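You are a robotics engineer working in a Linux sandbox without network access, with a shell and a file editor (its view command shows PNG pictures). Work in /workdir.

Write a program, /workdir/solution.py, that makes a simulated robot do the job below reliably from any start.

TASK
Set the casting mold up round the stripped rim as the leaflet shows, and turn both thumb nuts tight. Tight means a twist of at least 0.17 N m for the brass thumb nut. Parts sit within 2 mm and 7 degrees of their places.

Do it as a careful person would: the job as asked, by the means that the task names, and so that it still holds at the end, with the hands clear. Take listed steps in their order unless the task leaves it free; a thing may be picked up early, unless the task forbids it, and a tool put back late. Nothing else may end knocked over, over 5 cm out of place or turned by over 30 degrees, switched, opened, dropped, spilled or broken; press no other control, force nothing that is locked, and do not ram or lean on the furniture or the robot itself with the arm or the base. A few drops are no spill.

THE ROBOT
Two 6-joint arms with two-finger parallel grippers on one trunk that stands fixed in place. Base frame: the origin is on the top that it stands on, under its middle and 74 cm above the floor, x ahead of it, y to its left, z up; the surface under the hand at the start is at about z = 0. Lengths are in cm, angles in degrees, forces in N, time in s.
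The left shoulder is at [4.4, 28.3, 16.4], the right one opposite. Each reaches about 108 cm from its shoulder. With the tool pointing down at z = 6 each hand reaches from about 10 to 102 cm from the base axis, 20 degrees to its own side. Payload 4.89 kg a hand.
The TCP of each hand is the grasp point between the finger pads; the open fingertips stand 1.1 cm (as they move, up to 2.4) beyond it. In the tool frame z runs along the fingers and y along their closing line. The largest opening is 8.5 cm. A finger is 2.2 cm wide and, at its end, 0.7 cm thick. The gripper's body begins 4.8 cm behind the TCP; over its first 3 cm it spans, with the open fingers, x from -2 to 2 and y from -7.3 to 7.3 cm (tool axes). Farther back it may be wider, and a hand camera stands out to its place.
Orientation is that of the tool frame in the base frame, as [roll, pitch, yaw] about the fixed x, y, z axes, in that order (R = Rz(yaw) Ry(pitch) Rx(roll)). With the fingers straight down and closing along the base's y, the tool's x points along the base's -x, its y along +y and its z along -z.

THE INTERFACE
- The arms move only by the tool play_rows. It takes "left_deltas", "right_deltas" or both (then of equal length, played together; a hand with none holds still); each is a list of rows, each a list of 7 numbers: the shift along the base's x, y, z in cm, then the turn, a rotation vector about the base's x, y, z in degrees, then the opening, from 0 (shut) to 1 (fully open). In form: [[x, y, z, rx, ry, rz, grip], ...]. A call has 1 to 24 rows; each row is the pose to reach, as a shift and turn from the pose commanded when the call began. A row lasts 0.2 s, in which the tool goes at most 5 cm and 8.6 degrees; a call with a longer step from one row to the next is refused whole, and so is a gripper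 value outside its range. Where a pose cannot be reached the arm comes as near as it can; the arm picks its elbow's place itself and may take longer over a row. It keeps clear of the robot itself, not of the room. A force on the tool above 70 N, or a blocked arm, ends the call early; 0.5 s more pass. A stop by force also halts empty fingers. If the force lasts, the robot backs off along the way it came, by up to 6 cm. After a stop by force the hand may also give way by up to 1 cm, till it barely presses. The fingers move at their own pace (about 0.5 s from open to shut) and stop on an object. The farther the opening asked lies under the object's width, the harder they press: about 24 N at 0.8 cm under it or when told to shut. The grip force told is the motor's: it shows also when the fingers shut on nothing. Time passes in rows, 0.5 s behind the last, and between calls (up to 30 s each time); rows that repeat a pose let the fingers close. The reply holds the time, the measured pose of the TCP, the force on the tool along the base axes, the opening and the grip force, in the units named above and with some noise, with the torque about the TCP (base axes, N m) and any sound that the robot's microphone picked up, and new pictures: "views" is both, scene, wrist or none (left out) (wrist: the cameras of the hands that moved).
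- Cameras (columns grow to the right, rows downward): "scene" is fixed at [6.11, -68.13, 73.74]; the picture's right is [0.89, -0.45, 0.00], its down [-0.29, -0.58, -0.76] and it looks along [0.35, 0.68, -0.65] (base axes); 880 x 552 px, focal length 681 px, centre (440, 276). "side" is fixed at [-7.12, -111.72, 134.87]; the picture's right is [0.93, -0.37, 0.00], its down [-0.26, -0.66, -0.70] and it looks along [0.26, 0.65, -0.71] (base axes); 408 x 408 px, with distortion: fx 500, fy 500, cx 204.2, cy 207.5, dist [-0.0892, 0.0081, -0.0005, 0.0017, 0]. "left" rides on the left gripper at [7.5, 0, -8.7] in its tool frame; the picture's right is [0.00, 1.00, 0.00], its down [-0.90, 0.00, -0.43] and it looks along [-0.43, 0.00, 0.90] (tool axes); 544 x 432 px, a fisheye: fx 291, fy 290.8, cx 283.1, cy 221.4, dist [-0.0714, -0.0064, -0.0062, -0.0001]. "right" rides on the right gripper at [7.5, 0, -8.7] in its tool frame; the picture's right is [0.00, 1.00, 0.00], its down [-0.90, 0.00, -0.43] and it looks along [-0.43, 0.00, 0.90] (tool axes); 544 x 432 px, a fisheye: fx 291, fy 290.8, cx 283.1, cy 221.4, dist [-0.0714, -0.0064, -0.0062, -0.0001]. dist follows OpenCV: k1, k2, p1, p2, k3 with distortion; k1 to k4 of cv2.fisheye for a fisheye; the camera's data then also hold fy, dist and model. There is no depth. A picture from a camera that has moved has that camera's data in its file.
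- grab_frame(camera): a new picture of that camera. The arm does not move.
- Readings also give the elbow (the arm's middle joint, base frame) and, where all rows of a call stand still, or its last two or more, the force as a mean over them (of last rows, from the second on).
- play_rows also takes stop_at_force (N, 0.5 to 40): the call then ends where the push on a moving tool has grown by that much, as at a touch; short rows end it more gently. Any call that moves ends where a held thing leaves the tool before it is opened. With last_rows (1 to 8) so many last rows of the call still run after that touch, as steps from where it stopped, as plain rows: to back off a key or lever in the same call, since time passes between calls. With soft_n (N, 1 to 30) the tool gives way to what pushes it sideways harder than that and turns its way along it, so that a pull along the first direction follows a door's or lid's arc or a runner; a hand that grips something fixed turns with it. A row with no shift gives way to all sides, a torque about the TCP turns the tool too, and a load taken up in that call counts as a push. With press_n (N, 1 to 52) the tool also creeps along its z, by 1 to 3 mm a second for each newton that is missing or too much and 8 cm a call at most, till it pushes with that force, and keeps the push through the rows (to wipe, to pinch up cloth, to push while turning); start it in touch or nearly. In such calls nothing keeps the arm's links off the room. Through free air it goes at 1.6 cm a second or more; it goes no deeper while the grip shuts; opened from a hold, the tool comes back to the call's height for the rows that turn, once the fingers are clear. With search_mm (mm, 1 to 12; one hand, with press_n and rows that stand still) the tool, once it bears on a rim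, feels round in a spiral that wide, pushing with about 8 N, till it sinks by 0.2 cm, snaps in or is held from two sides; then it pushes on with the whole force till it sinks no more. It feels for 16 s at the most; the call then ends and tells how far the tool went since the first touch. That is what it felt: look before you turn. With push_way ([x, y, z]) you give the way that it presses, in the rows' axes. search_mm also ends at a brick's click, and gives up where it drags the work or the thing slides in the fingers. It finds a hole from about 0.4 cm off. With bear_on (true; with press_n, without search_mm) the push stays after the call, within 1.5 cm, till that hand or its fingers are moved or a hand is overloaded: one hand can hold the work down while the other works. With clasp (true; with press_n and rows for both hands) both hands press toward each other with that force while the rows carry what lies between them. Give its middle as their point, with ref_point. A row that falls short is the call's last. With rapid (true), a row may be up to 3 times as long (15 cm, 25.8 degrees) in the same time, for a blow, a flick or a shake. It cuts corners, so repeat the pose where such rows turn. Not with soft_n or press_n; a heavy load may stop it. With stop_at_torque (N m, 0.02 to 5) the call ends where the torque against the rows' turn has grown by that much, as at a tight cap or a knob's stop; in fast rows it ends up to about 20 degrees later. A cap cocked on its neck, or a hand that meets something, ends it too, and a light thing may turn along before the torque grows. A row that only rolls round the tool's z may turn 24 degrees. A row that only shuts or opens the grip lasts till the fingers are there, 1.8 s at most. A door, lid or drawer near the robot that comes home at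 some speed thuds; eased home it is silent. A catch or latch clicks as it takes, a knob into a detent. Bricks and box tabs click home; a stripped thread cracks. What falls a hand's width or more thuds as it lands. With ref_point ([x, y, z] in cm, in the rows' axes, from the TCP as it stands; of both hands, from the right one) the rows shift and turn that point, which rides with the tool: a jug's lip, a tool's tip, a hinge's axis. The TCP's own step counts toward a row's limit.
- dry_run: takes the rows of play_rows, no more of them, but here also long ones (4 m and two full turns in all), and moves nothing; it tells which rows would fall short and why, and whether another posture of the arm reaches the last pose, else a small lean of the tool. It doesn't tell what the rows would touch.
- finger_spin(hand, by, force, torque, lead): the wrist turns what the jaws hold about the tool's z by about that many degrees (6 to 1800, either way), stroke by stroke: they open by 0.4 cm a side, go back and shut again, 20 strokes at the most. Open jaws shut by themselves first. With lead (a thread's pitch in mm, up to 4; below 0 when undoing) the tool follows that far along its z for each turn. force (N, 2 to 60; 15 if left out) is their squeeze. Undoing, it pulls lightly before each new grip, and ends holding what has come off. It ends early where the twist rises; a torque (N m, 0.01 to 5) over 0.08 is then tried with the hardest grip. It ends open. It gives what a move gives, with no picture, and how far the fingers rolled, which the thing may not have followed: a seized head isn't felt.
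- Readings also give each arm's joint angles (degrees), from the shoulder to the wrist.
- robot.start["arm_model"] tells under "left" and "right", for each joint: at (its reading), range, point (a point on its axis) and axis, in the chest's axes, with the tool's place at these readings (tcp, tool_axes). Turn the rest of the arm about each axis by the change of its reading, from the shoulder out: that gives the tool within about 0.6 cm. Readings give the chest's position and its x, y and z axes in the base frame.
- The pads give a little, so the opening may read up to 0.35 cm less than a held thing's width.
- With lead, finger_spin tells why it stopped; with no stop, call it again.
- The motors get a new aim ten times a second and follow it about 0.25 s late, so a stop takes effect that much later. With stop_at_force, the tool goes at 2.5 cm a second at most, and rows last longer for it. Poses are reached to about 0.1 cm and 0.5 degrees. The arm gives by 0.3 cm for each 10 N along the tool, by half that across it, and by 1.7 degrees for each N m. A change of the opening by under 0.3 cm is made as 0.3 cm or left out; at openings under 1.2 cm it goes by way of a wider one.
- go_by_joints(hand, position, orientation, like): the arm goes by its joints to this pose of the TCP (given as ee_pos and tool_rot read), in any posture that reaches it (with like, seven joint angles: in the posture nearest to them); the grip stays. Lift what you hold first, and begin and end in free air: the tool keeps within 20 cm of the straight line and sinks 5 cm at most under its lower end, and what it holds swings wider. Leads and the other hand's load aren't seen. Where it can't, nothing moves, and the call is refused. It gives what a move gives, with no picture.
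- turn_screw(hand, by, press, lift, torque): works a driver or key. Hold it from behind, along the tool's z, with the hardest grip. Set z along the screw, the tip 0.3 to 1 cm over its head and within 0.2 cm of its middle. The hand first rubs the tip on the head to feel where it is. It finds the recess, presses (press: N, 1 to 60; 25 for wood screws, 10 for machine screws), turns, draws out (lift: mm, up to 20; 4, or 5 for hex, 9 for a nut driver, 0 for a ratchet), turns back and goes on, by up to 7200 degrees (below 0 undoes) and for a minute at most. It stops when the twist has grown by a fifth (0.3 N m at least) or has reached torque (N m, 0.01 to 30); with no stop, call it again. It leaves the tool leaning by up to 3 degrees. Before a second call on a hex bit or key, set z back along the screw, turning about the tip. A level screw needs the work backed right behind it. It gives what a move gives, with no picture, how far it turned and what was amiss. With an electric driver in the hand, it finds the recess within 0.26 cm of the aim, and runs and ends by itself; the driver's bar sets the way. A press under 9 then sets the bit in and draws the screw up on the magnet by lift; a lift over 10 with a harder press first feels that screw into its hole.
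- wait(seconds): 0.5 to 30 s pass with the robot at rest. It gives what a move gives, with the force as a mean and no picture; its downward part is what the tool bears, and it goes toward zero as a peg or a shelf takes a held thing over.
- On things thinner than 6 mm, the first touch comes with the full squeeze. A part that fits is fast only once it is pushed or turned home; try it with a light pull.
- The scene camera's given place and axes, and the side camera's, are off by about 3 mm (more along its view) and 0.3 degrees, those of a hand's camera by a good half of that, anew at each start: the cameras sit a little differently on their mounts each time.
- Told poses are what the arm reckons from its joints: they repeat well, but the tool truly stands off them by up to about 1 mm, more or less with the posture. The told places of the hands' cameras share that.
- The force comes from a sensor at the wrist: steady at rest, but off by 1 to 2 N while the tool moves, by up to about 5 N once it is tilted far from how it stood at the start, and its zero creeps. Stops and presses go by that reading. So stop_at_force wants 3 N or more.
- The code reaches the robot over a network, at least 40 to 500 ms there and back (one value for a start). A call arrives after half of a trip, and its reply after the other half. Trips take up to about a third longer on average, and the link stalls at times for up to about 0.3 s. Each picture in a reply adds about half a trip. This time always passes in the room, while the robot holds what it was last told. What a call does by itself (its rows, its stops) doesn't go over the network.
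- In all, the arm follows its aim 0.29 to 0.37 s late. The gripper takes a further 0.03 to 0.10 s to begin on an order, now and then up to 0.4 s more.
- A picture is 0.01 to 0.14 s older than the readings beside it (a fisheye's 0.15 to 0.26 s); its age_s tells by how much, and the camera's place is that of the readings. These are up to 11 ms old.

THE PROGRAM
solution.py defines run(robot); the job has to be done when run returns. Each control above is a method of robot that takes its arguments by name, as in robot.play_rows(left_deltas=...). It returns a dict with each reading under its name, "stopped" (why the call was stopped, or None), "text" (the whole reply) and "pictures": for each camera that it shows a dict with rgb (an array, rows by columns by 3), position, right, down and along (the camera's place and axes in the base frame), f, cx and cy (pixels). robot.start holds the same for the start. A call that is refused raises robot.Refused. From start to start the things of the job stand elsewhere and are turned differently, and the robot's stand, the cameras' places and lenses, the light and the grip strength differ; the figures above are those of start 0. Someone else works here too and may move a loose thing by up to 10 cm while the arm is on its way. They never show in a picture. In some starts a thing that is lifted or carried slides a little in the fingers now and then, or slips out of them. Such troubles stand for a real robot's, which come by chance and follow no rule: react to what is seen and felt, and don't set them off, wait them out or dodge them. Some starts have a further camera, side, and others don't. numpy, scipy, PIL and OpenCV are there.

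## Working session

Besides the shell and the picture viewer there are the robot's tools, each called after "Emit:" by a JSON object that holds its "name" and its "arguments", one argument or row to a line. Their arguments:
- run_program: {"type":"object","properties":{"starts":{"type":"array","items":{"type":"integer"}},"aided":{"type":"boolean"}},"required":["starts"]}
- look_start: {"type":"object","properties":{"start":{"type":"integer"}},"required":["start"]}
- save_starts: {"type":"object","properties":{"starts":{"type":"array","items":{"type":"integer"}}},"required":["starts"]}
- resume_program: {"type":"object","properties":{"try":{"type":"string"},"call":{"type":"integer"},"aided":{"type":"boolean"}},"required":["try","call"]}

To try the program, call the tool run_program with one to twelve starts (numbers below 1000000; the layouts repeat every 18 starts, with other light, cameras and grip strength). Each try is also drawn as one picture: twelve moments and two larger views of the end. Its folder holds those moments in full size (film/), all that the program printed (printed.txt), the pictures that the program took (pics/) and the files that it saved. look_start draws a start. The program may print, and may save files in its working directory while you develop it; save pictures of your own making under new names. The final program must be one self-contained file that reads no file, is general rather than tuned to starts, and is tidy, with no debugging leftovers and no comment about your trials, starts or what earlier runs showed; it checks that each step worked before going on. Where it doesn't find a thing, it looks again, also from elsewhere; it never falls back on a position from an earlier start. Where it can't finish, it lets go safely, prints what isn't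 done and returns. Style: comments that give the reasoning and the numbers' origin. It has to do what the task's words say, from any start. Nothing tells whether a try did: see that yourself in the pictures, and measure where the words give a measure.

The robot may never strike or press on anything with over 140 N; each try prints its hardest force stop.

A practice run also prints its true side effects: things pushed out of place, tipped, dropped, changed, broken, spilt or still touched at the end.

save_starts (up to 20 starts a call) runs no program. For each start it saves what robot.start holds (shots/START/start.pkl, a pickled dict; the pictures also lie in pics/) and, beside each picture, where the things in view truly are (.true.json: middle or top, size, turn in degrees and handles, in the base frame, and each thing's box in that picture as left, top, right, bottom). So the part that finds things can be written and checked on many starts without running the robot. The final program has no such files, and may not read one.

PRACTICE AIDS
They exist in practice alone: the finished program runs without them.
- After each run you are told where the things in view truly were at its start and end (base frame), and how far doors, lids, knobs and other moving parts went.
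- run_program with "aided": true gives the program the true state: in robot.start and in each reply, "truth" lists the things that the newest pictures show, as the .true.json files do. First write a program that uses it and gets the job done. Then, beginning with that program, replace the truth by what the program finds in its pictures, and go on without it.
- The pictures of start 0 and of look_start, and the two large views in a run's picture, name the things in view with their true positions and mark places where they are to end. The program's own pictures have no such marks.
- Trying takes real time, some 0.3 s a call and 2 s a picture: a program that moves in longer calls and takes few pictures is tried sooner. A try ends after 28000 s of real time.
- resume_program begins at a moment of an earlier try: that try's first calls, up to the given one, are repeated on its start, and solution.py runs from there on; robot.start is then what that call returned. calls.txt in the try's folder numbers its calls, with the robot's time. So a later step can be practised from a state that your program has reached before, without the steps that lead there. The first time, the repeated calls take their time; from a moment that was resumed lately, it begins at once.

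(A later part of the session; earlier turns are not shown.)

```bash
cd /workdir; sed -n 421,860p solution.py
```

```text
        shape.solids += [
            prism(rectangle(-1.1, 1.1, s * inner, s * (inner + 0.75)), root, tip, 0.4),
            prism(rectangle(-0.85, 0.85, s * (inner + 0.7), s * (inner + 1.35)), root, tip - 0.55),
            Solid([(side * x, s * y, z) for x, y, z in links for side in (1, -1)], 1.5)]
    shape.solids += [prism(rectangle(-2, 2, -3.9, 3.9), -8.0, -4.8, 2.0),
                     prism(polygon(0, 0, 4.2, 8), -28.0, -7.8, 3.0),
                     prism(rectangle(-5.6, 0, -2.2, 2.2), -12.0, -8.0, 2.0)]
    if camera:
        shape.solids.append(prism(rectangle(3, 9.9, -2.8, 2.8), -12.0, -7.5, 2.0))
    return shape


def gripper(pose, opening, camera=True):
    return Body(gripper_shape(round(float(opening), 1), camera), pose)


def wrist_shape():
    """From the last joint, a link goes 10 along x to the one before, and the next 12.7 along y to the forearm."""
    shape = Shape((0, 0, 0))
    shape.solids += [prism(rectangle(*link), -5, 5, 2.5) for link in ((-5, 15, -5, 5), (5, 15, 5, 18))]
    return shape


WRIST, WRIST_AT = wrist_shape(), -24.2 * Z


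class Handle(typing.NamedTuple):
    """A box within a part whose two faces across one axis can be gripped. On a round side they are lines."""
    centre: tuple
    half: tuple
    axis: int


def handles(centre, half, axes):
    return tuple(Handle(centre, half, "xyz".index(axis)) for axis in axes)


class Kind(typing.NamedTuple):
    """How a part is handled. It goes into the mold with the fingers straight down."""
    name: str
    width: float        # between the pads
    tip: float          # the fingertips' height over the part's underside
    yaws: tuple         # how the hand may be turned against the part
    entry: float        # how high over its seat the part meets posts, pin or stud
    ups: tuple          # what points up as it rests: upright first, the others by how many turns lead to that
    handles: tuple      # to move it or turn it over by
    rest: float = 0.0   # how high over its seat it is let go


ANY = tuple(range(0, 360, 15))
KINDS = {
    PLATE: Kind("plate", 5.9, 0.25, (0, 180), POST_TOP - SLAB_TOP, (Z, X, -Z, Y),
                handles((0, 0, 0.6), (4.3, 2.95, 0.6), "y") + handles((0, 0, 0.6), (4.3, 2.95, 0.6), "z")),
    # Across its whole width, so that a touch on the studs doesn't tip it.
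    FRAME: Kind("frame", 8.2, 0.15, (0, 180), STUD_TOP - WALL_TOP, (Z, Y),
                handles((0, 0, 0.4), (7.5, 4.1, 0.4), "y") + handles((6.4, 0, 0.4), (1.6, 2.8, 0.4), "xz")
                + handles((0, 3.45, 0.4), (4.8, 0.65, 0.4), "yz")),
    CONE: Kind("cone", 2.4, 1.6, ANY, PIN_HIGH, (Z, turn(80 * Y) @ Z, -Z),
               handles((0, 0, 2.8), (0, 1.2, 0.4), "y") + handles((0, 0, 1.6), (0.5, 0.5, 1.6), "z")),
    RIM: Kind("rim", 3.5, 0.4, ANY, PIN_HIGH, (Z, X, -Z),
              handles((0, 0, 0.9), (0, 1.75, 0.9), "y") + handles((0, 0, 0.9), (1.2, 1.2, 0.9), "z")),
    DOME: Kind("dome", 1.4, 0.3, ANY, PIN_HIGH, (Z, turn(93 * Y) @ Z),
               handles((0, 0, 0.6), (0, 0.7, 0.6), "y") + handles((0, 0, 0.8), (0.2, 0.2, 0.8), "z")),
    # A nut's collar slips over the stud, and its thread begins 0.6 above the frame.
    NUT: Kind("nut", 2.4, 0.4, ANY, STUD_TOP - WALL_TOP - FRAME_THICK, (Z, X, -Z),
              handles((0, 0, 0.9), (0, 1.2, 0.5), "y") + handles((0, 0, 0.7), (0.5, 0.5, 0.7), "z"), rest=0.6),
    # No finger fits between a short wall and the cone or stud, so it is held by its ends.
    # The fingers then meet the posts, and it slides the last 0.7 down its slots by itself.
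    SHORT_WALL: Kind("short wall", 5.7, 3.3, (90, 270), POST_TOP - SLAB_TOP, (Z, Y),
                     handles((0, 0, 2.2), (2.85, 0.25, 2.2), "xyz"), rest=0.7),
    # A long wall is too long to be held by its ends, so from flat it goes by way of standing on one.
    LONG_WALL: Kind("long wall", 0.5, 3.15, (0, 180), POST_TOP - SLAB_TOP, (Z, X, Y),
                    handles((0, 0, 2.2), (4.85, 0.25, 2.2), "yz")),
}

# The leaflet's order, with each part's seat in the base's axes.
PLATE_TOP = SLAB_TOP + PLATE_THICK
STEPS = [(PLATE, level(0, 0, SLAB_TOP)),
         *((DOME, level(*pin, PLATE_TOP)) for pin in DOME_PINS),
         (RIM, level(*RIM_PIN, PLATE_TOP)),
         (CONE, level(*CONE_PIN, PLATE_TOP)),
         *((SHORT_WALL, level(x, 0, SLAB_TOP, 90)) for x in (-5.3, 5.3)),
         *((LONG_WALL, level(0, y, SLAB_TOP)) for y in (3.3, -3.3)),
         (FRAME, level(0, 0, WALL_TOP)),
         *((NUT, level(x, 0, WALL_TOP + FRAME_THICK)) for x in (-STUD_X, STUD_X))]


def flipped(part, turns):
    """The part after each of these turns (rotation vectors in its own axes) about the middle of its bulk."""
    bulk = NUT.solids[1].middle if part.shape is NUT else part.shape.middle
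    return [Body(part.shape, part.pose @ Pose().turned(turn(vector), bulk)) for vector in turns]


def twins(part):
    """The poses in which the part fills the same room. Of a round one, the first has its y level."""
    if part.shape in ROUND:
        return flipped(part, [(heading(part.pose.R[2]) + yaw) * Z for yaw in ANY])
    return flipped(part, 180 * np.array([0 * Z, Z] if part.shape is PLATE else [0 * Z, Z, X, Y]))


def nearest_rest(part):
    """Which of its ways to rest the part is nearest to, its twin that rests so, and how far off it is."""
    off, rank, twin = min(((angle(twin.pose.R @ up, Z), rank, twin) for twin in twins(part)
                           for rank, up in enumerate(KINDS[part.shape].ups)), key=lambda found: round(found[0], 3))
    return rank, twin, off


def resting(shape, R, at, floor):
    """A part turned by R, with its middle over a point and its lowest point on the floor."""
    return Body(shape, Pose((*(at - R @ shape.middle)[:2], floor - (shape.cloud @ R[2]).min()), R))


# ---------------------------------------------------------------------------
# Measuring: a shape's edges are laid over the pictures and moved till they fit
# ---------------------------------------------------------------------------

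def indices(pixels):
    return tuple(np.rint(pixels[..., k]).astype(int) for k in (1, 0))


class View:
    """One picture of a hand's fisheye camera."""

    def __init__(self, picture, mount, own_hand):
        self.image = np.asarray(picture["rgb"], np.float32)
        axes = np.array([picture["right"], picture["down"], picture["along"]]).T
        self.told = Pose(picture["position"], Rotation.from_matrix(axes).as_matrix())
        self.pose = self.told @ mount
        self.focal = np.array([picture["f"], picture.get("fy", picture["f"])])
        self.centre = np.array([picture["cx"], picture["cy"]])
        self.bend = np.r_[np.array(picture["dist"])[::-1], 1.0]
        self.own_hand = own_hand
        self.taken = np.zeros(self.image.shape[:2], np.uint8)

    def without(self, things):
        """The same view, in which the edges of these things speak for nothing else."""
        view = copy.copy(self)
        view.taken = self.taken.copy()
        for thing in things:
            _, pixels, normals = self.edges(thing, things)
            ends = pixels[:, None] + normals[:, None, ::-1] * ((-4, 4), (4, -4))
            cv2.polylines(view.taken, np.rint(16 * ends).astype(np.int32), False, 1, 2, shift=4)
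        return view

    def project(self, points):
        p = (points - self.pose.t) @ self.pose.R
        off = np.sqrt(p[..., 0] ** 2 + p[..., 1] ** 2) + 1e-9
        theta = np.minimum(np.arctan2(off, p[..., 2]), 1.3)
        return self.centre + self.focal * p[..., :2] * (theta * np.polyval(self.bend, theta ** 2) / off)[..., None]

    def within(self, pixels, border=4):
        """Inside the picture and its round field, which is 282 px in radius."""
        size = np.array(self.image.shape[1::-1])
        return (((pixels > border) & (pixels < size - 1 - border)).all(-1)
                & (np.linalg.norm(pixels - self.centre, axis=-1) < 276 - border))

    def sees(self, points, bodies=()):
        seen = self.within(self.project(points))
        sight = points - self.pose.t
        for body in (self.own_hand, *bodies):
            seen[seen] = body.entry(self.pose.t, unit(sight[seen])) > np.linalg.norm(sight[seen], axis=1)
        return seen

    def rays(self, pixels):
        slope = (pixels - self.centre) / self.focal
        angles = np.linspace(0, 1.3, 50)
        theta = np.interp(np.linalg.norm(slope, axis=-1), angles * np.polyval(self.bend, angles ** 2), angles)
        return np.c_[unit(slope) * np.sin(theta)[:, None], np.cos(theta)] @ self.pose.R.T

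    def sample(self, pixels):
        pixels = pixels.astype(np.float32)
        return cv2.remap(self.image, pixels[..., 0], pixels[..., 1], cv2.INTER_LINEAR,
                         borderMode=cv2.BORDER_REPLICATE)

    def edges(self, body, others=()):
        """The body's edge points in sight: where they are, their pixels and the normals there."""
        points, tangents = body.shape.edges(body.pose.inv()(self.pose.t))
        points, tangents = body.pose(points), tangents @ body.pose.R.T
        seen = self.sees(points, (body, *others))
        points, tangents = points[seen], tangents[seen]
        pixels = self.project(points)
        along = self.project(points + 0.01 * tangents) - pixels
        # An edge that points at the camera has no length in the picture.
        full = 0.01 * self.focal[0] / np.linalg.norm(points - self.pose.t, axis=1)
        keep = (np.linalg.norm(along, axis=1) > 0.2 * full) & (self.taken[indices(pixels)] == 0)
        return points[keep], pixels[keep], unit(along[keep])[:, ::-1] * (-1, 1)

    def nearest_edge(self, pixels, normals, reach):
        """Along each normal, the offset (px) and the steepness of the likeliest change in colour."""
        steps = np.arange(-reach - 1.5, reach + 1.51, 0.25)
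        line = pixels[:, None] + steps[:, None] * normals[:, None]
        aside = 0.7 * normals[:, None, ::-1] * (-1, 1)
        profile = (self.sample(line - aside) + self.sample(line) + self.sample(line + aside)) / 3
        slope = 4 * np.linalg.norm(ndimage.gaussian_filter1d(profile, 2.5, axis=1, order=1), axis=2)
        mid = slope[:, 6:-6]
        peaks = (mid >= slope[:, 5:-7]) & (mid >= slope[:, 7:-5])
        merit = np.sqrt(mid) * peaks * np.exp(-0.5 * (steps[6:-6] / (0.9 * reach)) ** 2)
        best, rows = merit.argmax(1) + 6, np.arange(len(pixels))
        a, b, c = (slope[rows, best + k] for k in (-1, 0, 1))
        offset = steps[best] + 0.25 * np.clip(0.5 * (a - c) / np.minimum(a - 2 * b + c, -1e-6), -1, 1)
        return offset, b * peaks.any(1)


def crowded(pixels, normals):
    """Edges with a parallel one under 2.5 px away: blur runs the two together."""
    gap = pixels[:, None] - pixels
    across = np.abs((gap * normals[:, None]).sum(2))
    close = ((gap ** 2).sum(2) < 20) & (np.abs(normals @ normals.T) > 0.95)
    return (close & (across > 0.8) & (across < 2.5)).any(1)


# How far each of a pose's six numbers (shift, then turn) is expected to be off before a fit.
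FIXED = np.full(6, 1e-4)
ARM = np.full(6, 0.03)      # a camera's place, from one posture of the arm to the next
MOUNT = np.full(6, 0.2)     # a camera on its mount, as the robot's description gives it

# How far (px) each round of a fit looks for edges: from a guess good to 0.15 cm, to 0.4 cm and to 0.8 cm.
FINE, COARSE, WIDE = (3, 2, 1.5), (6, 4, 3, 2, 1.5, 1.5), (12, 10, 8, 6, 4, 3, 2, 1.5, 1.5)


class Support(typing.NamedTuple):
    """Of a body's edge points in sight, so many lie within 0.8 px of an edge in the pictures."""
    good: int
    seen: int

    @property
    def share(self):
        """0.6 to 0.95 for a thing in its true place, under 0.45 by chance."""
        return self.good / (self.seen + 5)

    @property
    def margin(self):
        """To compare poses that differ in a few edges only: a hidden edge counts neither for nor against."""
        return self.good - 0.4 * self.seen


def support(views, body, others=()):
    good = seen = 0
    for view in views:
        _, pixels, normals = view.edges(body, others)
        if len(pixels):
            offset, steepness = view.nearest_edge(pixels, normals, 1.5)
            good, seen = good + ((np.abs(offset) < 0.8) & (steepness > 2.5)).sum(), seen + len(pixels)
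    return Support(good, seen)


def fit(views, bodies, slack, others=(), reaches=COARSE, axes=np.eye(3), view_slack=FIXED, mount_slack=FIXED):
    """Move the bodies, each as far as its slack along these axes allows, till edges and pictures agree.

    The views may give a little too. Returns what all of them gave alike: the error of the camera's mount.
    """
    body_starts, view_starts = [Body(b.shape, b.pose) for b in bodies], [v.pose for v in views]
    spread = np.concatenate([*slack, *[view_slack] * len(views), mount_slack])
    steps = np.zeros((len(bodies) + len(views) + 1, 6))
    for reach in reaches:
        rows, misses, weights = [np.zeros((0, steps.size))], [[]], [[]]
        for (k, view), (j, body) in itertools.product(enumerate(views), enumerate(bodies)):
            points, pixels, normals = view.edges(body, [b for b in (*bodies, *others) if b is not body])
            if len(points) < 3:
                continue
            offset, steepness = view.nearest_edge(pixels, normals, reach)
            # How far each edge moves along its normal (px) when its point moves 1 cm along x, y or z.
            moved = view.project(points[:, None] + 0.01 * np.eye(3)) - pixels[:, None]
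            pull = 100 * (moved * normals[:, None]).sum(2)
            row = np.zeros((len(points), len(steps), 6))
            row[:, j] = np.c_[pull @ axes, np.radians(np.cross(points - body.middle, pull)) @ axes]
            row[:, -1] = row[:, len(bodies) + k] = -np.c_[
                pull @ view.pose.R, np.radians(np.cross(points - view.pose.t, pull)) @ view.pose.R]
            rows.append(row.reshape(len(points), -1))
            misses.append(offset)
            # Grain makes slopes of up to about 2 levels a pixel.
            weights.append(np.clip((steepness - 2) / 6, 0, 1) * np.where(crowded(pixels, normals), 0.2, 1))
        rows, misses, weights = np.vstack(rows), np.concatenate(misses), np.concatenate(weights)
        change = np.zeros(steps.size)
        for _ in range(6):
            # Neighbouring points err together, so each counts as good to 0.7 px only; far ones fade out.
            w = weights / (1 + ((misses - rows @ change) / (0.35 * reach)) ** 2) ** 2 / 0.7 ** 2
            change = np.linalg.solve(rows.T @ (rows * w[:, None]) + np.diag(spread ** -2.0),
                                     rows.T @ (w * misses) - steps.ravel() / spread ** 2)
        steps += change.reshape(steps.shape)
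        for body, start, step in zip(bodies, body_starts, steps):
            body.pose = start.pose.turned(turn(axes @ step[3:]), start.middle).shifted(axes @ step[:3])
        for view, start, step in zip(views, view_starts, steps[len(bodies):] + steps[-1]):
            view.pose = start @ Pose(step[:3], turn(step[3:]))
    return Pose(steps[-1, :3], turn(steps[-1, 3:]))


# ---------------------------------------------------------------------------
# Finding: several pictures are merged into a view from above, and searched
# for each thing's colour within its outline
# ---------------------------------------------------------------------------

def colours(rgb):
    """Brightness, blue over red, and green over both. As logarithms, the last two hardly mind shade."""
    r, g, b = np.moveaxis(np.log(rgb + 8), -1, 0)
    return np.stack([(r + g + b) / 3, b - r, g - (r + b) / 2], -1)


# The lowest and the highest colour of each thing, from deep shade to glare.
YELLOW = (3.6, -2.6, 0.17), (5.6, -0.4, 1.2)
WHITE = (4.7, -0.15, -0.04), (5.6, 0.15, 0.05)
BLUE = (3.0, 0.3, -0.06), (5.4, 1.4, 0.12)
COLOURS = {
    BASE: WHITE, LEAFLET: WHITE, DOME: YELLOW, NUT: YELLOW,
    **dict.fromkeys(WALLS, ((4.2, -0.2, -0.04), (5.6, 0.16, 0.05))),
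    PLATE: ((3.2, -0.4, 0.22), (5.5, 0.2, 0.8)),
    CONE: ((3.0, -2.4, -1.0), (5.5, -0.25, -0.13)),
    RIM: ((4.0, -0.6, 0.02), (5.6, -0.05, 0.16)),
    FRAME: ((3.0, -0.15, -0.04), (4.7, 0.2, 0.05)),
    STAND: ((3.4, -0.9, -0.02), (5.1, -0.25, 0.12)),
}
COLOUR_NOISE = np.array([0.2, 0.08, 0.04])


def likeness(colour, limits):
    beyond = np.maximum(np.maximum(limits[0] - colour, colour - limits[1]), 0) / COLOUR_NOISE
    return np.exp(-0.5 * (beyond ** 2).sum(-1)).astype(np.float32)


def colour_share(views, part, others):
    """How much of what is seen of a part has its colour."""
    points, found = part.pose(part.shape.skin[0]), [np.zeros(2)]
    for view in views:
        seen = view.sees(points, (part, *others))
        found.append(likeness(colours(view.sample(view.project(points[None]))[0]), COLOURS[part.shape])[seen])
    return np.concatenate(found).mean()


class TopView:
    """An area at one height, as the median of the pictures: what is higher or lower, and glare, fade out."""

    def __init__(self, views, area, height, cell):
        self.cell, self.height = cell, height
        self.grid = np.stack(np.meshgrid(np.arange(*area[:2], cell), np.arange(*area[2:], cell), [height]), -1)[:, :, 0]
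        sparse = self.grid[::4, ::4]
        layers = []
        for view in views:
            seen = ndimage.binary_erosion(view.sees(sparse.reshape(-1, 3)).reshape(sparse.shape[:2]), border_value=1)
            seen = np.kron(seen, np.ones((4, 4), bool))[:len(self.grid), :self.grid.shape[1]]
            layers.append(np.where(seen[..., None], colours(view.sample(view.project(self.grid))), np.inf))
        layers = np.sort(layers, 0)
        count = np.isfinite(layers).sum(0, keepdims=True)
        median = sum(np.take_along_axis(layers, k, 0)[0] for k in ((count - 1) // 2, count // 2)) / 2
        self.seen = count[0, ..., 0] > 0
        self.colour = median[tuple(ndimage.distance_transform_edt(~self.seen, return_indices=True)[1])]
        # Edges as vectors of the doubled angle, so that it doesn't matter which side is the lighter.
        scaled = self.colour / COLOUR_NOISE
        gy, gx = (ndimage.gaussian_filter(scaled, (1.2, 1.2, 0), order=o) for o in ((1, 0, 0), (0, 1, 0)))
        power = (gx ** 2 + gy ** 2).sum(-1) + 0.25 ** 2
        self.edges = [(e.sum(-1) / power * self.seen).astype(np.float32) for e in (gx ** 2 - gy ** 2, 2 * gx * gy)]

    def merit(self, shape, yaw, colour):
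        """At every place, how well the shape's outline, turned by yaw, lies on edges and holds its colour."""
        outlines = [turn(yaw * Z)[:2, :2] @ outline.T / self.cell for outline in shape.face]
        half = int(np.abs(outlines[0]).max()) + 2
        inside, *edges = np.zeros((3, 2 * half + 1, 2 * half + 1), np.float32)
        cv2.fillPoly(inside, [(16 * (o.T + half)).astype(np.int32) for o in outlines], 1.0, shift=4)
        for outline in outlines:
            for a, b in zip(outline.T, np.roll(outline.T, 1, 0)):
                columns, rows = np.rint(np.linspace(a, b, int(np.linalg.norm(b - a)) + 2) + half).astype(int).T
                across = 2 * np.radians(heading(b - a) + 90)
                edges[0][rows, columns], edges[1][rows, columns] = np.cos(across), np.sin(across)
        total = lambda image, kernel: cv2.filter2D(image, -1, kernel, borderType=cv2.BORDER_CONSTANT)
        return (np.maximum(sum(map(total, self.edges, edges)) / np.hypot(*edges).sum(), 0)
                * total(colour, inside / inside.sum()))

    def matches(self, shape, yaws):
        """The likeliest poses of a shape, the best first."""
        colour = likeness(self.colour, COLOURS[shape]) * self.seen
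        merits = np.array([self.merit(shape, yaw, colour) for yaw in yaws])
        merit = merits.max(0)
        peaks = (merit == ndimage.maximum_filter(merit, int(min(shape.size[:2]) / self.cell) | 1)) & (merit > 0.05)
        return [level(*self.grid[i, j, :2], self.height - shape.face_height, yaws[merits[:, i, j].argmax()])
                for i, j in sorted(zip(*peaks.nonzero()), key=lambda at: -merit[at])]

    def board(self):
        """The blue board that the kit lies on, as far as it is in view."""
        blue = ndimage.binary_opening(likeness(self.colour, BLUE) * self.seen > 0.5, iterations=3)
        labels = ndimage.label(blue)[0]
        points = self.grid[labels == np.bincount(labels.ravel(), blue.ravel()).argmax()][:, :2]
        return block(cv2.boxPoints(cv2.minAreaRect(points.astype(np.float32))), -1, BOARD_THICK, 0.5)


def climb(shape, tally, middles, turns, stride):
    """Let the best of many poses, given by middle and rotation, climb by random steps. Returns those that end apart."""
    rng, best = np.random.default_rng(0), np.argsort(-tally(middles, turns))[:20]
    middles, turns = middles[best], turns[best]
    # A step turns the part's far ends about as far as it shifts them.
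    levers = np.sqrt(shape.size @ shape.size - shape.size ** 2) / 2
    for size in np.geomspace(stride * levers.max(), 0.06, 24):
        steps = rng.normal(0, size, (24, len(best), 6)) * (rng.random((24, len(best), 6)) < 0.5)
        steps[0] = 0
        middles = middles + steps[..., :3]
        turns = turns @ Rotation.from_rotvec(steps[..., 3:].reshape(-1, 3) / levers).as_matrix().reshape(24, -1, 3, 3)
        totals = tally(middles.reshape(-1, 3), turns.reshape(-1, 3, 3)).reshape(24, -1)
        fittest = totals.argmax(0), np.arange(len(best))
        middles, turns, totals = middles[fittest], turns[fittest], totals[fittest]
    found = []
    for k in np.argsort(-totals):
        part = Body(shape, Pose(middles[k] - turns[k] @ shape.middle, turns[k]))
        if totals[k] > 0.7 * totals.max() and all(unlike(part, other) > 0.3 for other in found):
            found.append(part)
    return found[:5]


class Traces:
    """What one picture shows of a part that is none of the known things.

    votes: for (1) or against (-1) the part by colour; 0 where a known thing could have that colour itself.
    edges: new edges that border on its colour, blurred, as complex numbers of twice their direction.
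    """

    def __init__(self, view, shape, things):
        height, width = view.image.shape[:2]
        pixels = np.mgrid[:height:2, :width:2][::-1].reshape(2, -1).T + 0.5
        full = lambda values: np.kron(values.reshape(height // 2, -1), np.ones((2, 2), values.dtype))
        rays, alike = view.rays(pixels), likeness(colours(view.image), COLOURS[shape])
        table = np.where(view.within(pixels), np.abs(view.pose.t[2] / rays[:, 2]), 0)
        ranges = np.array([table, *(thing.entry(view.pose.t, rays) for thing in (view.own_hand, *things))])
        self.view, self.ranges = view, ndimage.minimum_filter(full(ranges.min(0)), 3)
        owners = full(ranges.argmin(0))
        # Stretches of the colour that are wider than the part can look are table or mat.
        across = int(min(1.3 * np.median(shape.size) * view.focal[0] / (view.pose.t[2] - 4), 200)) | 1
        explained = cv2.morphologyEx(alike, cv2.MORPH_OPEN, np.ones((across, across), np.uint8)) > 0.3
        new = cv2.Canny(cv2.GaussianBlur(view.image, (0, 0), 0.8).astype(np.uint8), 20, 45) * (view.taken == 0)
        for k, thing in enumerate((view.own_hand, *things), 1):
            shown = owners == k
            if shown.any() and (thing.shape is LEAFLET or alike[shown].mean() > 0.25):
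                explained |= shown
            if thing.shape is LEAFLET or thing is view.own_hand:
                new[ndimage.maximum_filter(shown, 11)] = 0
        self.votes = np.minimum(2 * alike - 1, ~ndimage.maximum_filter(explained, 7))
        gy, gx = (ndimage.gaussian_filter(view.image, (1, 1, 0), order=o) for o in ((1, 0, 0), (0, 1, 0)))
        doubled = -((gx + 1j * gy) ** 2).sum(-1)
        self.edges = 6 * ndimage.gaussian_filter(
            (new > 0) * ndimage.maximum_filter(alike, 5) * doubled / (np.abs(doubled) + 9), 2.5)

    def read(self, image, points):
        """The values of votes or edges at points; 0 where a known thing hides them."""
        at = indices(np.clip(self.view.project(points), 0, np.array(image.shape[::-1]) - 1))
```

```bash
cd /workdir; sed -n 861,1260p solution.py
```

```text
        sight = self.view.pose.t - points
        return image[at] * (np.einsum("...i,...i", sight, sight) < (self.ranges[at] + 0.4) ** 2)


def grid_over(area, step):
    return np.moveaxis(np.mgrid[area[0]:area[1]:step, area[2]:area[3]:step, 0.3:9.5:step], 0, -1)


def blobs(shape, traces, area):
    """Clusters of points in the area that the pictures vote for, the weightiest first."""
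    grid = grid_over(area, 0.4 if shape in ROUND else 0.5)
    votes = np.array([trace.read(trace.votes, grid) for trace in traces], np.float32)
    weight = votes.sum(0) / ((votes != 0).sum(0) + 1)
    labels, count = ndimage.label(weight > 0.4, np.ones((3, 3, 3)))
    order = np.argsort(-ndimage.sum(weight - 0.3, labels, np.arange(count) + 1))
    return [grid[labels == label + 1] for label in order[:4]]


def poses_by_colour(shape, traces, blob):
    """However a part lies, it covers its colour in all pictures at once. It is thrown onto a blob in many ways."""
    traces = sorted(traces, key=lambda trace: -trace.read(trace.votes, blob).sum())[:4]

    def tally(middles, turns):
        points = middles[:, None] + (shape.skin[0] - shape.middle) @ turns.swapaxes(1, 2)
        facing, total = shape.skin[1] @ turns.swapaxes(1, 2), 0
        for trace in traces:
            # Each vote counts by the size that its bit of the surface has in the picture.
            sight = trace.view.pose.t - points
            size = np.maximum(np.einsum("...i,...i", facing, sight), 0) / np.einsum("...i,...i", sight, sight) ** 1.5
            total += (trace.read(trace.votes, points) * size).sum(1)
        return total

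    rng, rests = np.random.default_rng(0), Rotation.from_matrix([swing(up, Z) for up in KINDS[shape].ups])
    spins = Rotation.from_euler("z", rng.uniform(0, 7, (1200, 1))) * rests[rng.integers(len(rests), size=1200)]
    turns = np.vstack([spins.as_matrix(), Rotation.random(1200, random_state=0).as_matrix()])
    spots = rng.choice(shape.skin[0], len(turns)) - shape.middle
    return climb(shape, tally, rng.choice(blob, len(turns)) - np.einsum("nij,nj->ni", turns, spots), turns, 0.3)


def edges_in_space(traces, area):
    """Points and directions of edges that three pictures or more agree on."""
    grid = grid_over(area, 0.25).reshape(-1, 3)
    grid = grid[sum(np.abs(trace.read(trace.edges, grid)) > 0.3 for trace in traces) >= 3]
    planes = []
    for trace in traces:
        pixels, along = trace.view.project(grid), np.sqrt(trace.read(trace.edges, grid))
        rays = trace.view.rays(pixels), trace.view.rays(pixels + np.c_[along.real, along.imag])
        planes.append(np.abs(along)[:, None] * unit(np.cross(*rays)))
    _, spreads, axes = np.linalg.svd(np.stack(planes, 1))
    agreed = spreads[:, 2] < 0.1 * spreads[:, 1]
    return grid[agreed], axes[agreed, 2]


def poses_by_edges(shape, traces, area, throws=20000):
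    """Where a part lies on things of its own colour, its edges still show. It is thrown so that one meets one."""
    points, tangents = shape.edges(100 * Z)
    chosen = np.linspace(0, len(points) - 1, 64).astype(int)
    points, tangents = points[chosen] - shape.middle, tangents[chosen]

    def tally(middles, turns):
        at, ahead = (middles[:, None] + p @ turns.swapaxes(1, 2) for p in (points, points + 0.1 * tangents))
        total = 0
        for trace in traces:
            along = (trace.view.project(ahead) - trace.view.project(at)) @ (1, -1j)
            agreement = (trace.read(trace.edges, at) * along ** 2).real / (np.abs(along) ** 2 + 0.05)
            total += np.minimum(agreement, 0.8).sum(1)
        return total

    rng, (spots, ways) = np.random.default_rng(0), edges_in_space(traces, area)
    if not len(spots):
        return []
    frames = lambda a: np.stack([a, b := unit(np.cross(a, rng.normal(size=a.shape))), np.cross(a, b)], -1)
    there, here = rng.integers(len(spots), size=throws), rng.integers(len(points), size=throws)
    turns = frames(ways[there] * rng.choice((-1, 1), (throws, 1))) @ frames(tangents[here]).swapaxes(1, 2)
    return climb(shape, tally, spots[there] - np.einsum("nij,nj->ni", turns, points[here]), turns, 0.08)


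def unlike(a, b):
    """How far one part sticks out of another."""
    points = b.pose.inv()(a.points())
    return np.min([solid.distance(points) for solid in b.shape.solids], 0).max()


# ---------------------------------------------------------------------------
# What is known of the table, and how it is learned from pictures
# ---------------------------------------------------------------------------

TABLE = 7, 57, -48, 44      # the part of the table that is searched: x from, to, y from, to
FOUND, SURE = 0.5, 0.7      # shares of a thing's edges that must show to take it as found, and to look no further

# The slack of a thing that stands flat where it was measured, or only about there;
# of a part that is more or less down in its seat; and of one that may lean on something.
NEAR = np.array([0.2, 0.2, 0.05, 0.12, 0.12, 1.0])
FLAT = np.array([0.8, 0.8, 0.05, 0.1, 0.1, 10])
SEATED = np.array([0.1, 0.1, 0.2, 2, 2, 1])
FREE = np.array([0.6, 0.6, 0.6, 8, 8, 8])


class Trouble(Exception):
    """A step didn't go as it should; it may be tried again."""


class Fit(typing.NamedTuple):
    merit: float
    share: float
    slack: np.ndarray
    part: Body


def levelled(pose):
    return Pose(pose.t, turn(heading(pose.R[:, 0]) * Z))


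def around(point, reach):
    return point[0] - reach, point[0] + reach, point[1] - reach, point[1] + reach


def surroundings(board):
    """What isn't measured: things lie beyond the board's ends, and the room's wall stands behind its 54 cm."""
    (near, right, _), (_, left, _) = board.points().min(0), board.points().max(0)
    return [block(rectangle(10, 80, left + 2, left + 42), 0, 15, 5.0),
            block(rectangle(10, 80, right - 1, right - 41), 0, 15, 5.0),
            block(rectangle(near + 54, near + 90, -100, 100), 0, 100, 20.0)]


def walls_in(stand, views):
    """The walls that are seen in the stand's slots."""
    found = []
    for y in STAND_SLOTS:
        walls = [Body(shape, stand.pose @ level(0, y, STAND_FLOOR)) for shape in WALLS]
        for wall in walls:
            fit(views, [wall], [NEAR], [stand], FINE)
        shares = [support(views, wall, [stand]).share for wall in walls]
        if max(shares) > FOUND + 0.05:
            found.append(walls[np.argmax(shares)])
    return found


class Bench:
    def __init__(self):
        self.board = self.leaflet = self.base = self.stand = None
        self.sides = []         # the room round the board
        self.loose = []         # parts that aren't known to be in place
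        self.placed = {}        # for each step that is done, its part's pose in the base's axes
        self.refuted = []       # (shape, point) where a close look showed no such part
        self.stale = True       # the whole table has to be looked over

    def built(self):
        return {step: Body(STEPS[step][0], self.base.pose @ pose) for step, pose in self.placed.items()}

    def things(self, but=None):
        things = [self.board, self.leaflet, self.base, self.stand, *self.loose, *self.built().values()]
        return [thing for thing in things if thing and thing is not but]

    def floors(self, point):
        """The heights of what lies under a point, or within 0.4 cm of that."""
        rays = unit(at_height(np.vstack([(0, 0), polygon(0, 0, 0.4, 6)]), -100))
        ranges = np.min([thing.entry(point + 100 * Z, rays) for thing in self.things()], 0)
        return {round(max(point[2] + 100 - distance, 0), 1) for distance in ranges}

    def gaps(self, points, but=None):
        """For each point, about how far the nearest thing on the board is, as seen from above."""
        return np.min([solid.distance(thing.pose.inv()(at_height(points[:, :2], thing.pose(solid.middle)[2])), 100)
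                       for thing in self.things(but) if thing is not self.board for solid in thing.shape.solids], 0)

    def seat(self, step, height=0.0):
        """A step's part in its place. The pins go with the plate, which has a little play in the base."""
        shape, pose = STEPS[step]
        if shape in ON_PINS:
            pose = self.placed.get(0, STEPS[0][1]) @ pose.shifted(-SLAB_TOP * Z)
        return Body(shape, self.base.pose @ pose.shifted(height * Z))

    def over_seat(self, step, part):
        """How high the part stands over its seat; infinite if it is beside that, or askew.
        One that has missed its pin or slots is at least 0.6 cm off, one way or another."""
        seat = self.seat(step)
        off = part.middle - seat.middle
        askew = part.pose.tilt if part.shape in ROUND else min(
            np.linalg.norm(turn_vector(twin.pose.R @ seat.pose.R.T))
            for twin in ([part] if part.shape is PLATE else twins(part)))
        return abs(off[2]) if np.hypot(*off[:2]) < 0.25 and askew < 5 else np.inf

    def accept(self, step, part):
        self.loose.remove(part)
        seat = STEPS[step][1]
        measured = levelled(self.base.pose.inv() @ part.pose).at_height(seat.t[2])
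        self.placed[step] = measured if part.shape is PLATE else seat

    # --- The base, the stand, the board and the leaflet -------------------------

    def find_fixtures(self, views):
        low = TopView(views, TABLE, BOARD_THICK, 0.2)
        self.board = low.board()
        self.sides = surroundings(self.board)
        top = TopView(views, TABLE, BOARD_THICK + SLAB_TOP, 0.2)
        # The base is alike at both ends; these turns put the cone's end to the right, as the leaflet shows it.
        bases = self.fixtures(views, BASE, top.matches(BASE, range(-180, 0, 4))[:3])
        if not bases:
            raise Trouble("the mold's base is not in sight")
        self.base = bases[0]
        # The stand is nearly square, so it is also tried crosswise, and the walls in its slots decide.
        poses = top.matches(STAND, range(0, 180, 4))[:2]
        poses += top.matches(STAND, [heading(poses[0].R[:, 1])])[:1] if poses else []
        stands = self.fixtures(views, STAND, poses)
        self.stand = max(stands, key=lambda stand: len(walls_in(stand, views)), default=None)
        # The leaflet stands behind the work and faces the robot.
        self.leaflet = next((Body(LEAFLET, pose) for pose in low.matches(LEAFLET, range(-30, 31, 2))
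                             if pose.t[0] > self.base.middle[0] + 5), None)

    def fixtures(self, views, shape, poses):
        """Those of these guesses at a thing on the board that fit, the best first."""
        found = {}
        for pose in poses:
            body = Body(shape, pose.at_height(BOARD_THICK))
            within = [Body(STEPS[step][0], body.pose @ seat) for step, seat in self.placed.items() if shape is BASE]
            fit(views, [body], [FLAT], within)
            found[body] = support(views, body, within).share
        return sorted((body for body in found if found[body] > FOUND), key=found.get, reverse=True)

    def measure(self, views, others, view_slack=FIXED):
        """Measure the base afresh, since it stands loose, and the plate in it while its pins are needed."""
        base, built = Body(BASE, levelled(self.base.pose)), self.built()
        plate = [built.pop(0)] if 0 in built and len(built) < 4 else []
        others = [*built.values(), *others]
        fit(views, [base, *plate], [NEAR, *(NEAR * (0.5, 0.5, 1, 1, 1, 0.7) for _ in plate)], others,
            view_slack=view_slack)
        share = support(views, base, [*plate, *others]).share
        # A part that has fallen onto it may hide much of it.
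        if share < 0.4:
            self.stale = True
            raise Trouble("the base is not where it was")
        self.base = base
        if plate:
            self.placed[0] = levelled(base.pose.inv() @ plate[0].pose).at_height(SLAB_TOP)

    # --- The parts -------------------------------------------------------------------

    def rests(self, part, turns):
        """The part, turned in each of these ways, on each floor under it."""
        floors = self.floors(part.middle)
        return [resting(part.shape, R, part.middle, floor) for R in turns for floor in floors]

    def fitted(self, guess, slack, views):
        """Fit a guess; one that may lean is also tried resting flat. Gives the fits that could be true."""
        shape, others = guess.shape, [thing for thing in self.things() if thing is not self.leaflet]
        part = Body(shape, guess.pose)
        fit(views, [part], [slack], others)
        # Only the pins tell the plate's ends and sides apart, only lip and hub the rim's, only the collar a nut's.
        if shape in (PLATE, RIM, NUT):
            ways = flipped(part, 180 * np.array([0 * Z, X, Y, Z][:4 if shape is PLATE else 2]))
            merits = [support(views, way, others).margin + 3 * way.pose.R[2, 2] for way in ways]
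            part = ways[np.argmax(merits)]
        share, colour = support(views, part, others).share, colour_share(views, part, others)
        # It has to rest on something, and be sunk in nothing but the pins and studs that go into it.
        # A big part may have shoved aside those that stand on the pins.
        firm = [other for other in others if shape in ROUND or other.shape not in ON_PINS]
        sunk = min(other.distance(part.points(), 0) for other in firm) < -0.45 or part.points()[:, 2].min() < -0.25
        afloat = clearance([part], others, 0.5) > 0.45
        refuted = any(shape is other and apart(point, part.middle) < 1.5 for other, point in self.refuted)
        # Parts mostly rest flat, and mostly upright; that decides between fits that are about as good.
        merit = share + 0.5 * colour + 0.1 * (slack is not FREE) + 0.03 * (part.pose.tilt < 5)
        # Clear edges may make up for a tinted colour. A white wall needs them anyway: glare on the wood's grain,
        # or its empty place on the white base, gives it a share of up to 0.55.
        if share > max(FOUND + 0.1 * (shape in WALLS), SURE - 0.6 * colour) and not (sunk or afloat or refuted):
            yield Fit(merit, share, slack, part)
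        if slack is FREE:
            rank, twin, off = nearest_rest(part)
            R = swing(twin.pose.R @ KINDS[shape].ups[rank], Z) @ part.pose.R
            for flat in self.rests(part, [R]) if off < 25 else ():
                yield from self.fitted(flat, FLAT, views)

    def guesses(self, shape, views, area):
        """Groups of guesses with their slack: first upright where the view from above shows the part's
        outline, then in any way where the pictures show its edges, and its colour."""
        things = self.things()
        if shape not in WALLS:
            top = TopView(views, area, max(shape.size[2], 1.6), 0.2)
            parts = [Body(shape, pose) for pose in top.matches(shape, [0] if shape in ROUND else range(0, 180, 4))]
            alike = [thing for thing in things if thing is self.leaflet or COLOURS.get(thing.shape) is COLOURS[shape]]
            parts = [part for part in parts if all(thing.distance(part.middle[None], 1) > 0.3 for thing in alike)]
            for part in parts[:3]:
                yield self.rests(part, [part.pose.R]), FREE
        traces = [Traces(view, shape, things) for view in views]
        turns = [turn(yaw * Z) @ swing(up, Z) for up in KINDS[shape].ups for yaw in range(0, 360, 30 if up[0] else 360)]
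        yield poses_by_edges(shape, traces, area), FREE
        for blob in blobs(shape, traces, area):
            parts = poses_by_colour(shape, traces, blob)
            if parts and shape in ROUND:
                # A small part's outline tells little of how it is turned.
                yield self.rests(parts[0], turns), FLAT
            yield parts, FREE

    def find(self, shape, views, area, hints=(), enough=SURE):
        """Measure a part that is none of the known things: by the hints, else anywhere in the area."""
        fits, rest = [], [view.without(self.things()) for view in views]
        for parts, slack in itertools.chain(hints, self.guesses(shape, rest, area)):
            fits += [fitted for part in parts for fitted in self.fitted(part, slack, rest)]
            if any(fitted.share > enough and fitted.slack is not FREE for fitted in fits):
                break
        if fits:
            _, _, slack, part = max(fits, key=lambda fitted: fitted.merit)
            fit(views, [part], [slack], self.things(self.leaflet), FINE, view_slack=ARM)
            return part

    def missing(self, shape):
        """How many parts of this shape are neither placed nor known to lie somewhere."""
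        return sum(other is shape for other, _ in STEPS) - sum(thing.shape is shape for thing in self.things())

    def find_parts(self, views):
        """Find, to about 0.3 cm, all parts that aren't placed.
        A small part fits into a big one of its colour, so the big ones go first."""
        self.loose = []
        for wall in walls_in(self.stand, views) if self.stand else ():
            if self.missing(wall.shape):
                self.loose.append(wall)
        for shape in (PLATE, FRAME, *WALLS, *ROUND):
            while self.missing(shape) and (part := self.find(shape, views, TABLE, enough=FOUND + 0.05)):
                self.loose.append(part)
        self.stale = False

    def review(self, views):
        """The pins are short, so a touch can knock a part off them. One that is seen to have left its seat counts
        as loose again. In its seat, a part shows 0.58 of its edges and 0.48 of its colour at the least."""
        for step, seat in self.built().items():
            if seat.shape not in ON_PINS:
                continue
            pose, part = self.placed.pop(step), self.seat(step)
            fit(views, [part], [SEATED], self.things())
            shown = support(views, part, self.things())
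            if shown.seen > 40 and shown.share < 0.55:
                part = self.find(seat.shape, views, around(seat.middle, 12), [([seat], FREE)])
            if part and np.linalg.norm(part.middle - self.seat(step).middle) > 0.4:
                self.loose.append(part)
            elif part or colour_share(views, seat, self.things()) > 0.25:
                self.placed[step] = pose
# ---------------------------------------------------------------------------
# The hands
# ---------------------------------------------------------------------------

DOWN = np.diag([-1.0, 1.0, -1.0])             # fingers down, camera toward the robot
CAMERA_AT, CAMERA_TILT = np.array([7.5, 0.0, -8.8]), 25.4
NEAREST = 26.0          # nearer to its own first joint, a hand that points down meets its arm
FARTHEST = 91.0         # the arm is nearly stretched there at the table, and 0.33 nearer for each cm above it
PARKED = 115            # swung so far outward, an arm leaves the whole table to the other
HIGH = 34.0             # the fingers then pass over the leaflet (27 high) and all else on the table


def pointing(yaw, lean=0.0):
    """Fingers down, turned by yaw; a lean above 0 swings the camera's side up."""
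    return turn(yaw * Z) @ turn(lean * Y) @ DOWN


def yaw_and_lean(R):
    """Split an orientation into a turn about the vertical and the rotation vector of its lean."""
    lean = swing(-Z, R[:, 2])
    return heading(-(lean.T @ R)[:, 0]), turn_vector(lean)


class Hand:
    def __init__(self, robot, name, readings):
        self.robot, self.name, self.readings = robot, name, readings
        self.side = 1 if name == "left" else -1
        model = robot.start["arm_model"][name]
        self.pivot = np.array(model["point"][0][:2]) + robot.start["chest position"][:2]
        self.offset = abs((np.array(model["tcp"]) - model["point"][0]) @ model["axis"][1])
        self.mount = None           # the camera's error on its mount, once it is measured
        self.aim = self.pose        # the commanded pose, which rows count from
        self.opening = self.width   # the commanded opening

    def read(self, name):
        return np.array(self.readings[f"{self.name}_{name}"], float)

    @property
    def pose(self):
        return Pose(self.read("ee_pos"), Rotation.from_euler("xyz", self.read("tool_rot"), degrees=True).as_matrix())

    @property
    def width(self):
        return float(self.read("width"))

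    def call(self, control, **arguments):
        try:
            reply = getattr(self.robot, control)(**arguments)
        except self.robot.Refused as refusal:
            raise Trouble(f"{control} was refused: {refusal}") from refusal
        if control != "dry_run":
            self.readings.update(reply)
        return reply

    def bearing(self, point):
        """The heading of the arm when its wrist is over that point."""
        reach = point[:2] - self.pivot
        return heading(reach) + self.side * np.degrees(np.arcsin(min(self.offset / np.linalg.norm(reach), 1)))

    def roll(self, pose):
        """About how far the wrist is rolled at that pose; it ends at 175 degrees either way."""
        return wrap(yaw_and_lean(pose.R)[0] - self.bearing(pose(WRIST_AT)))

    def wrist(self, pose):
        centre = pose(WRIST_AT)
```

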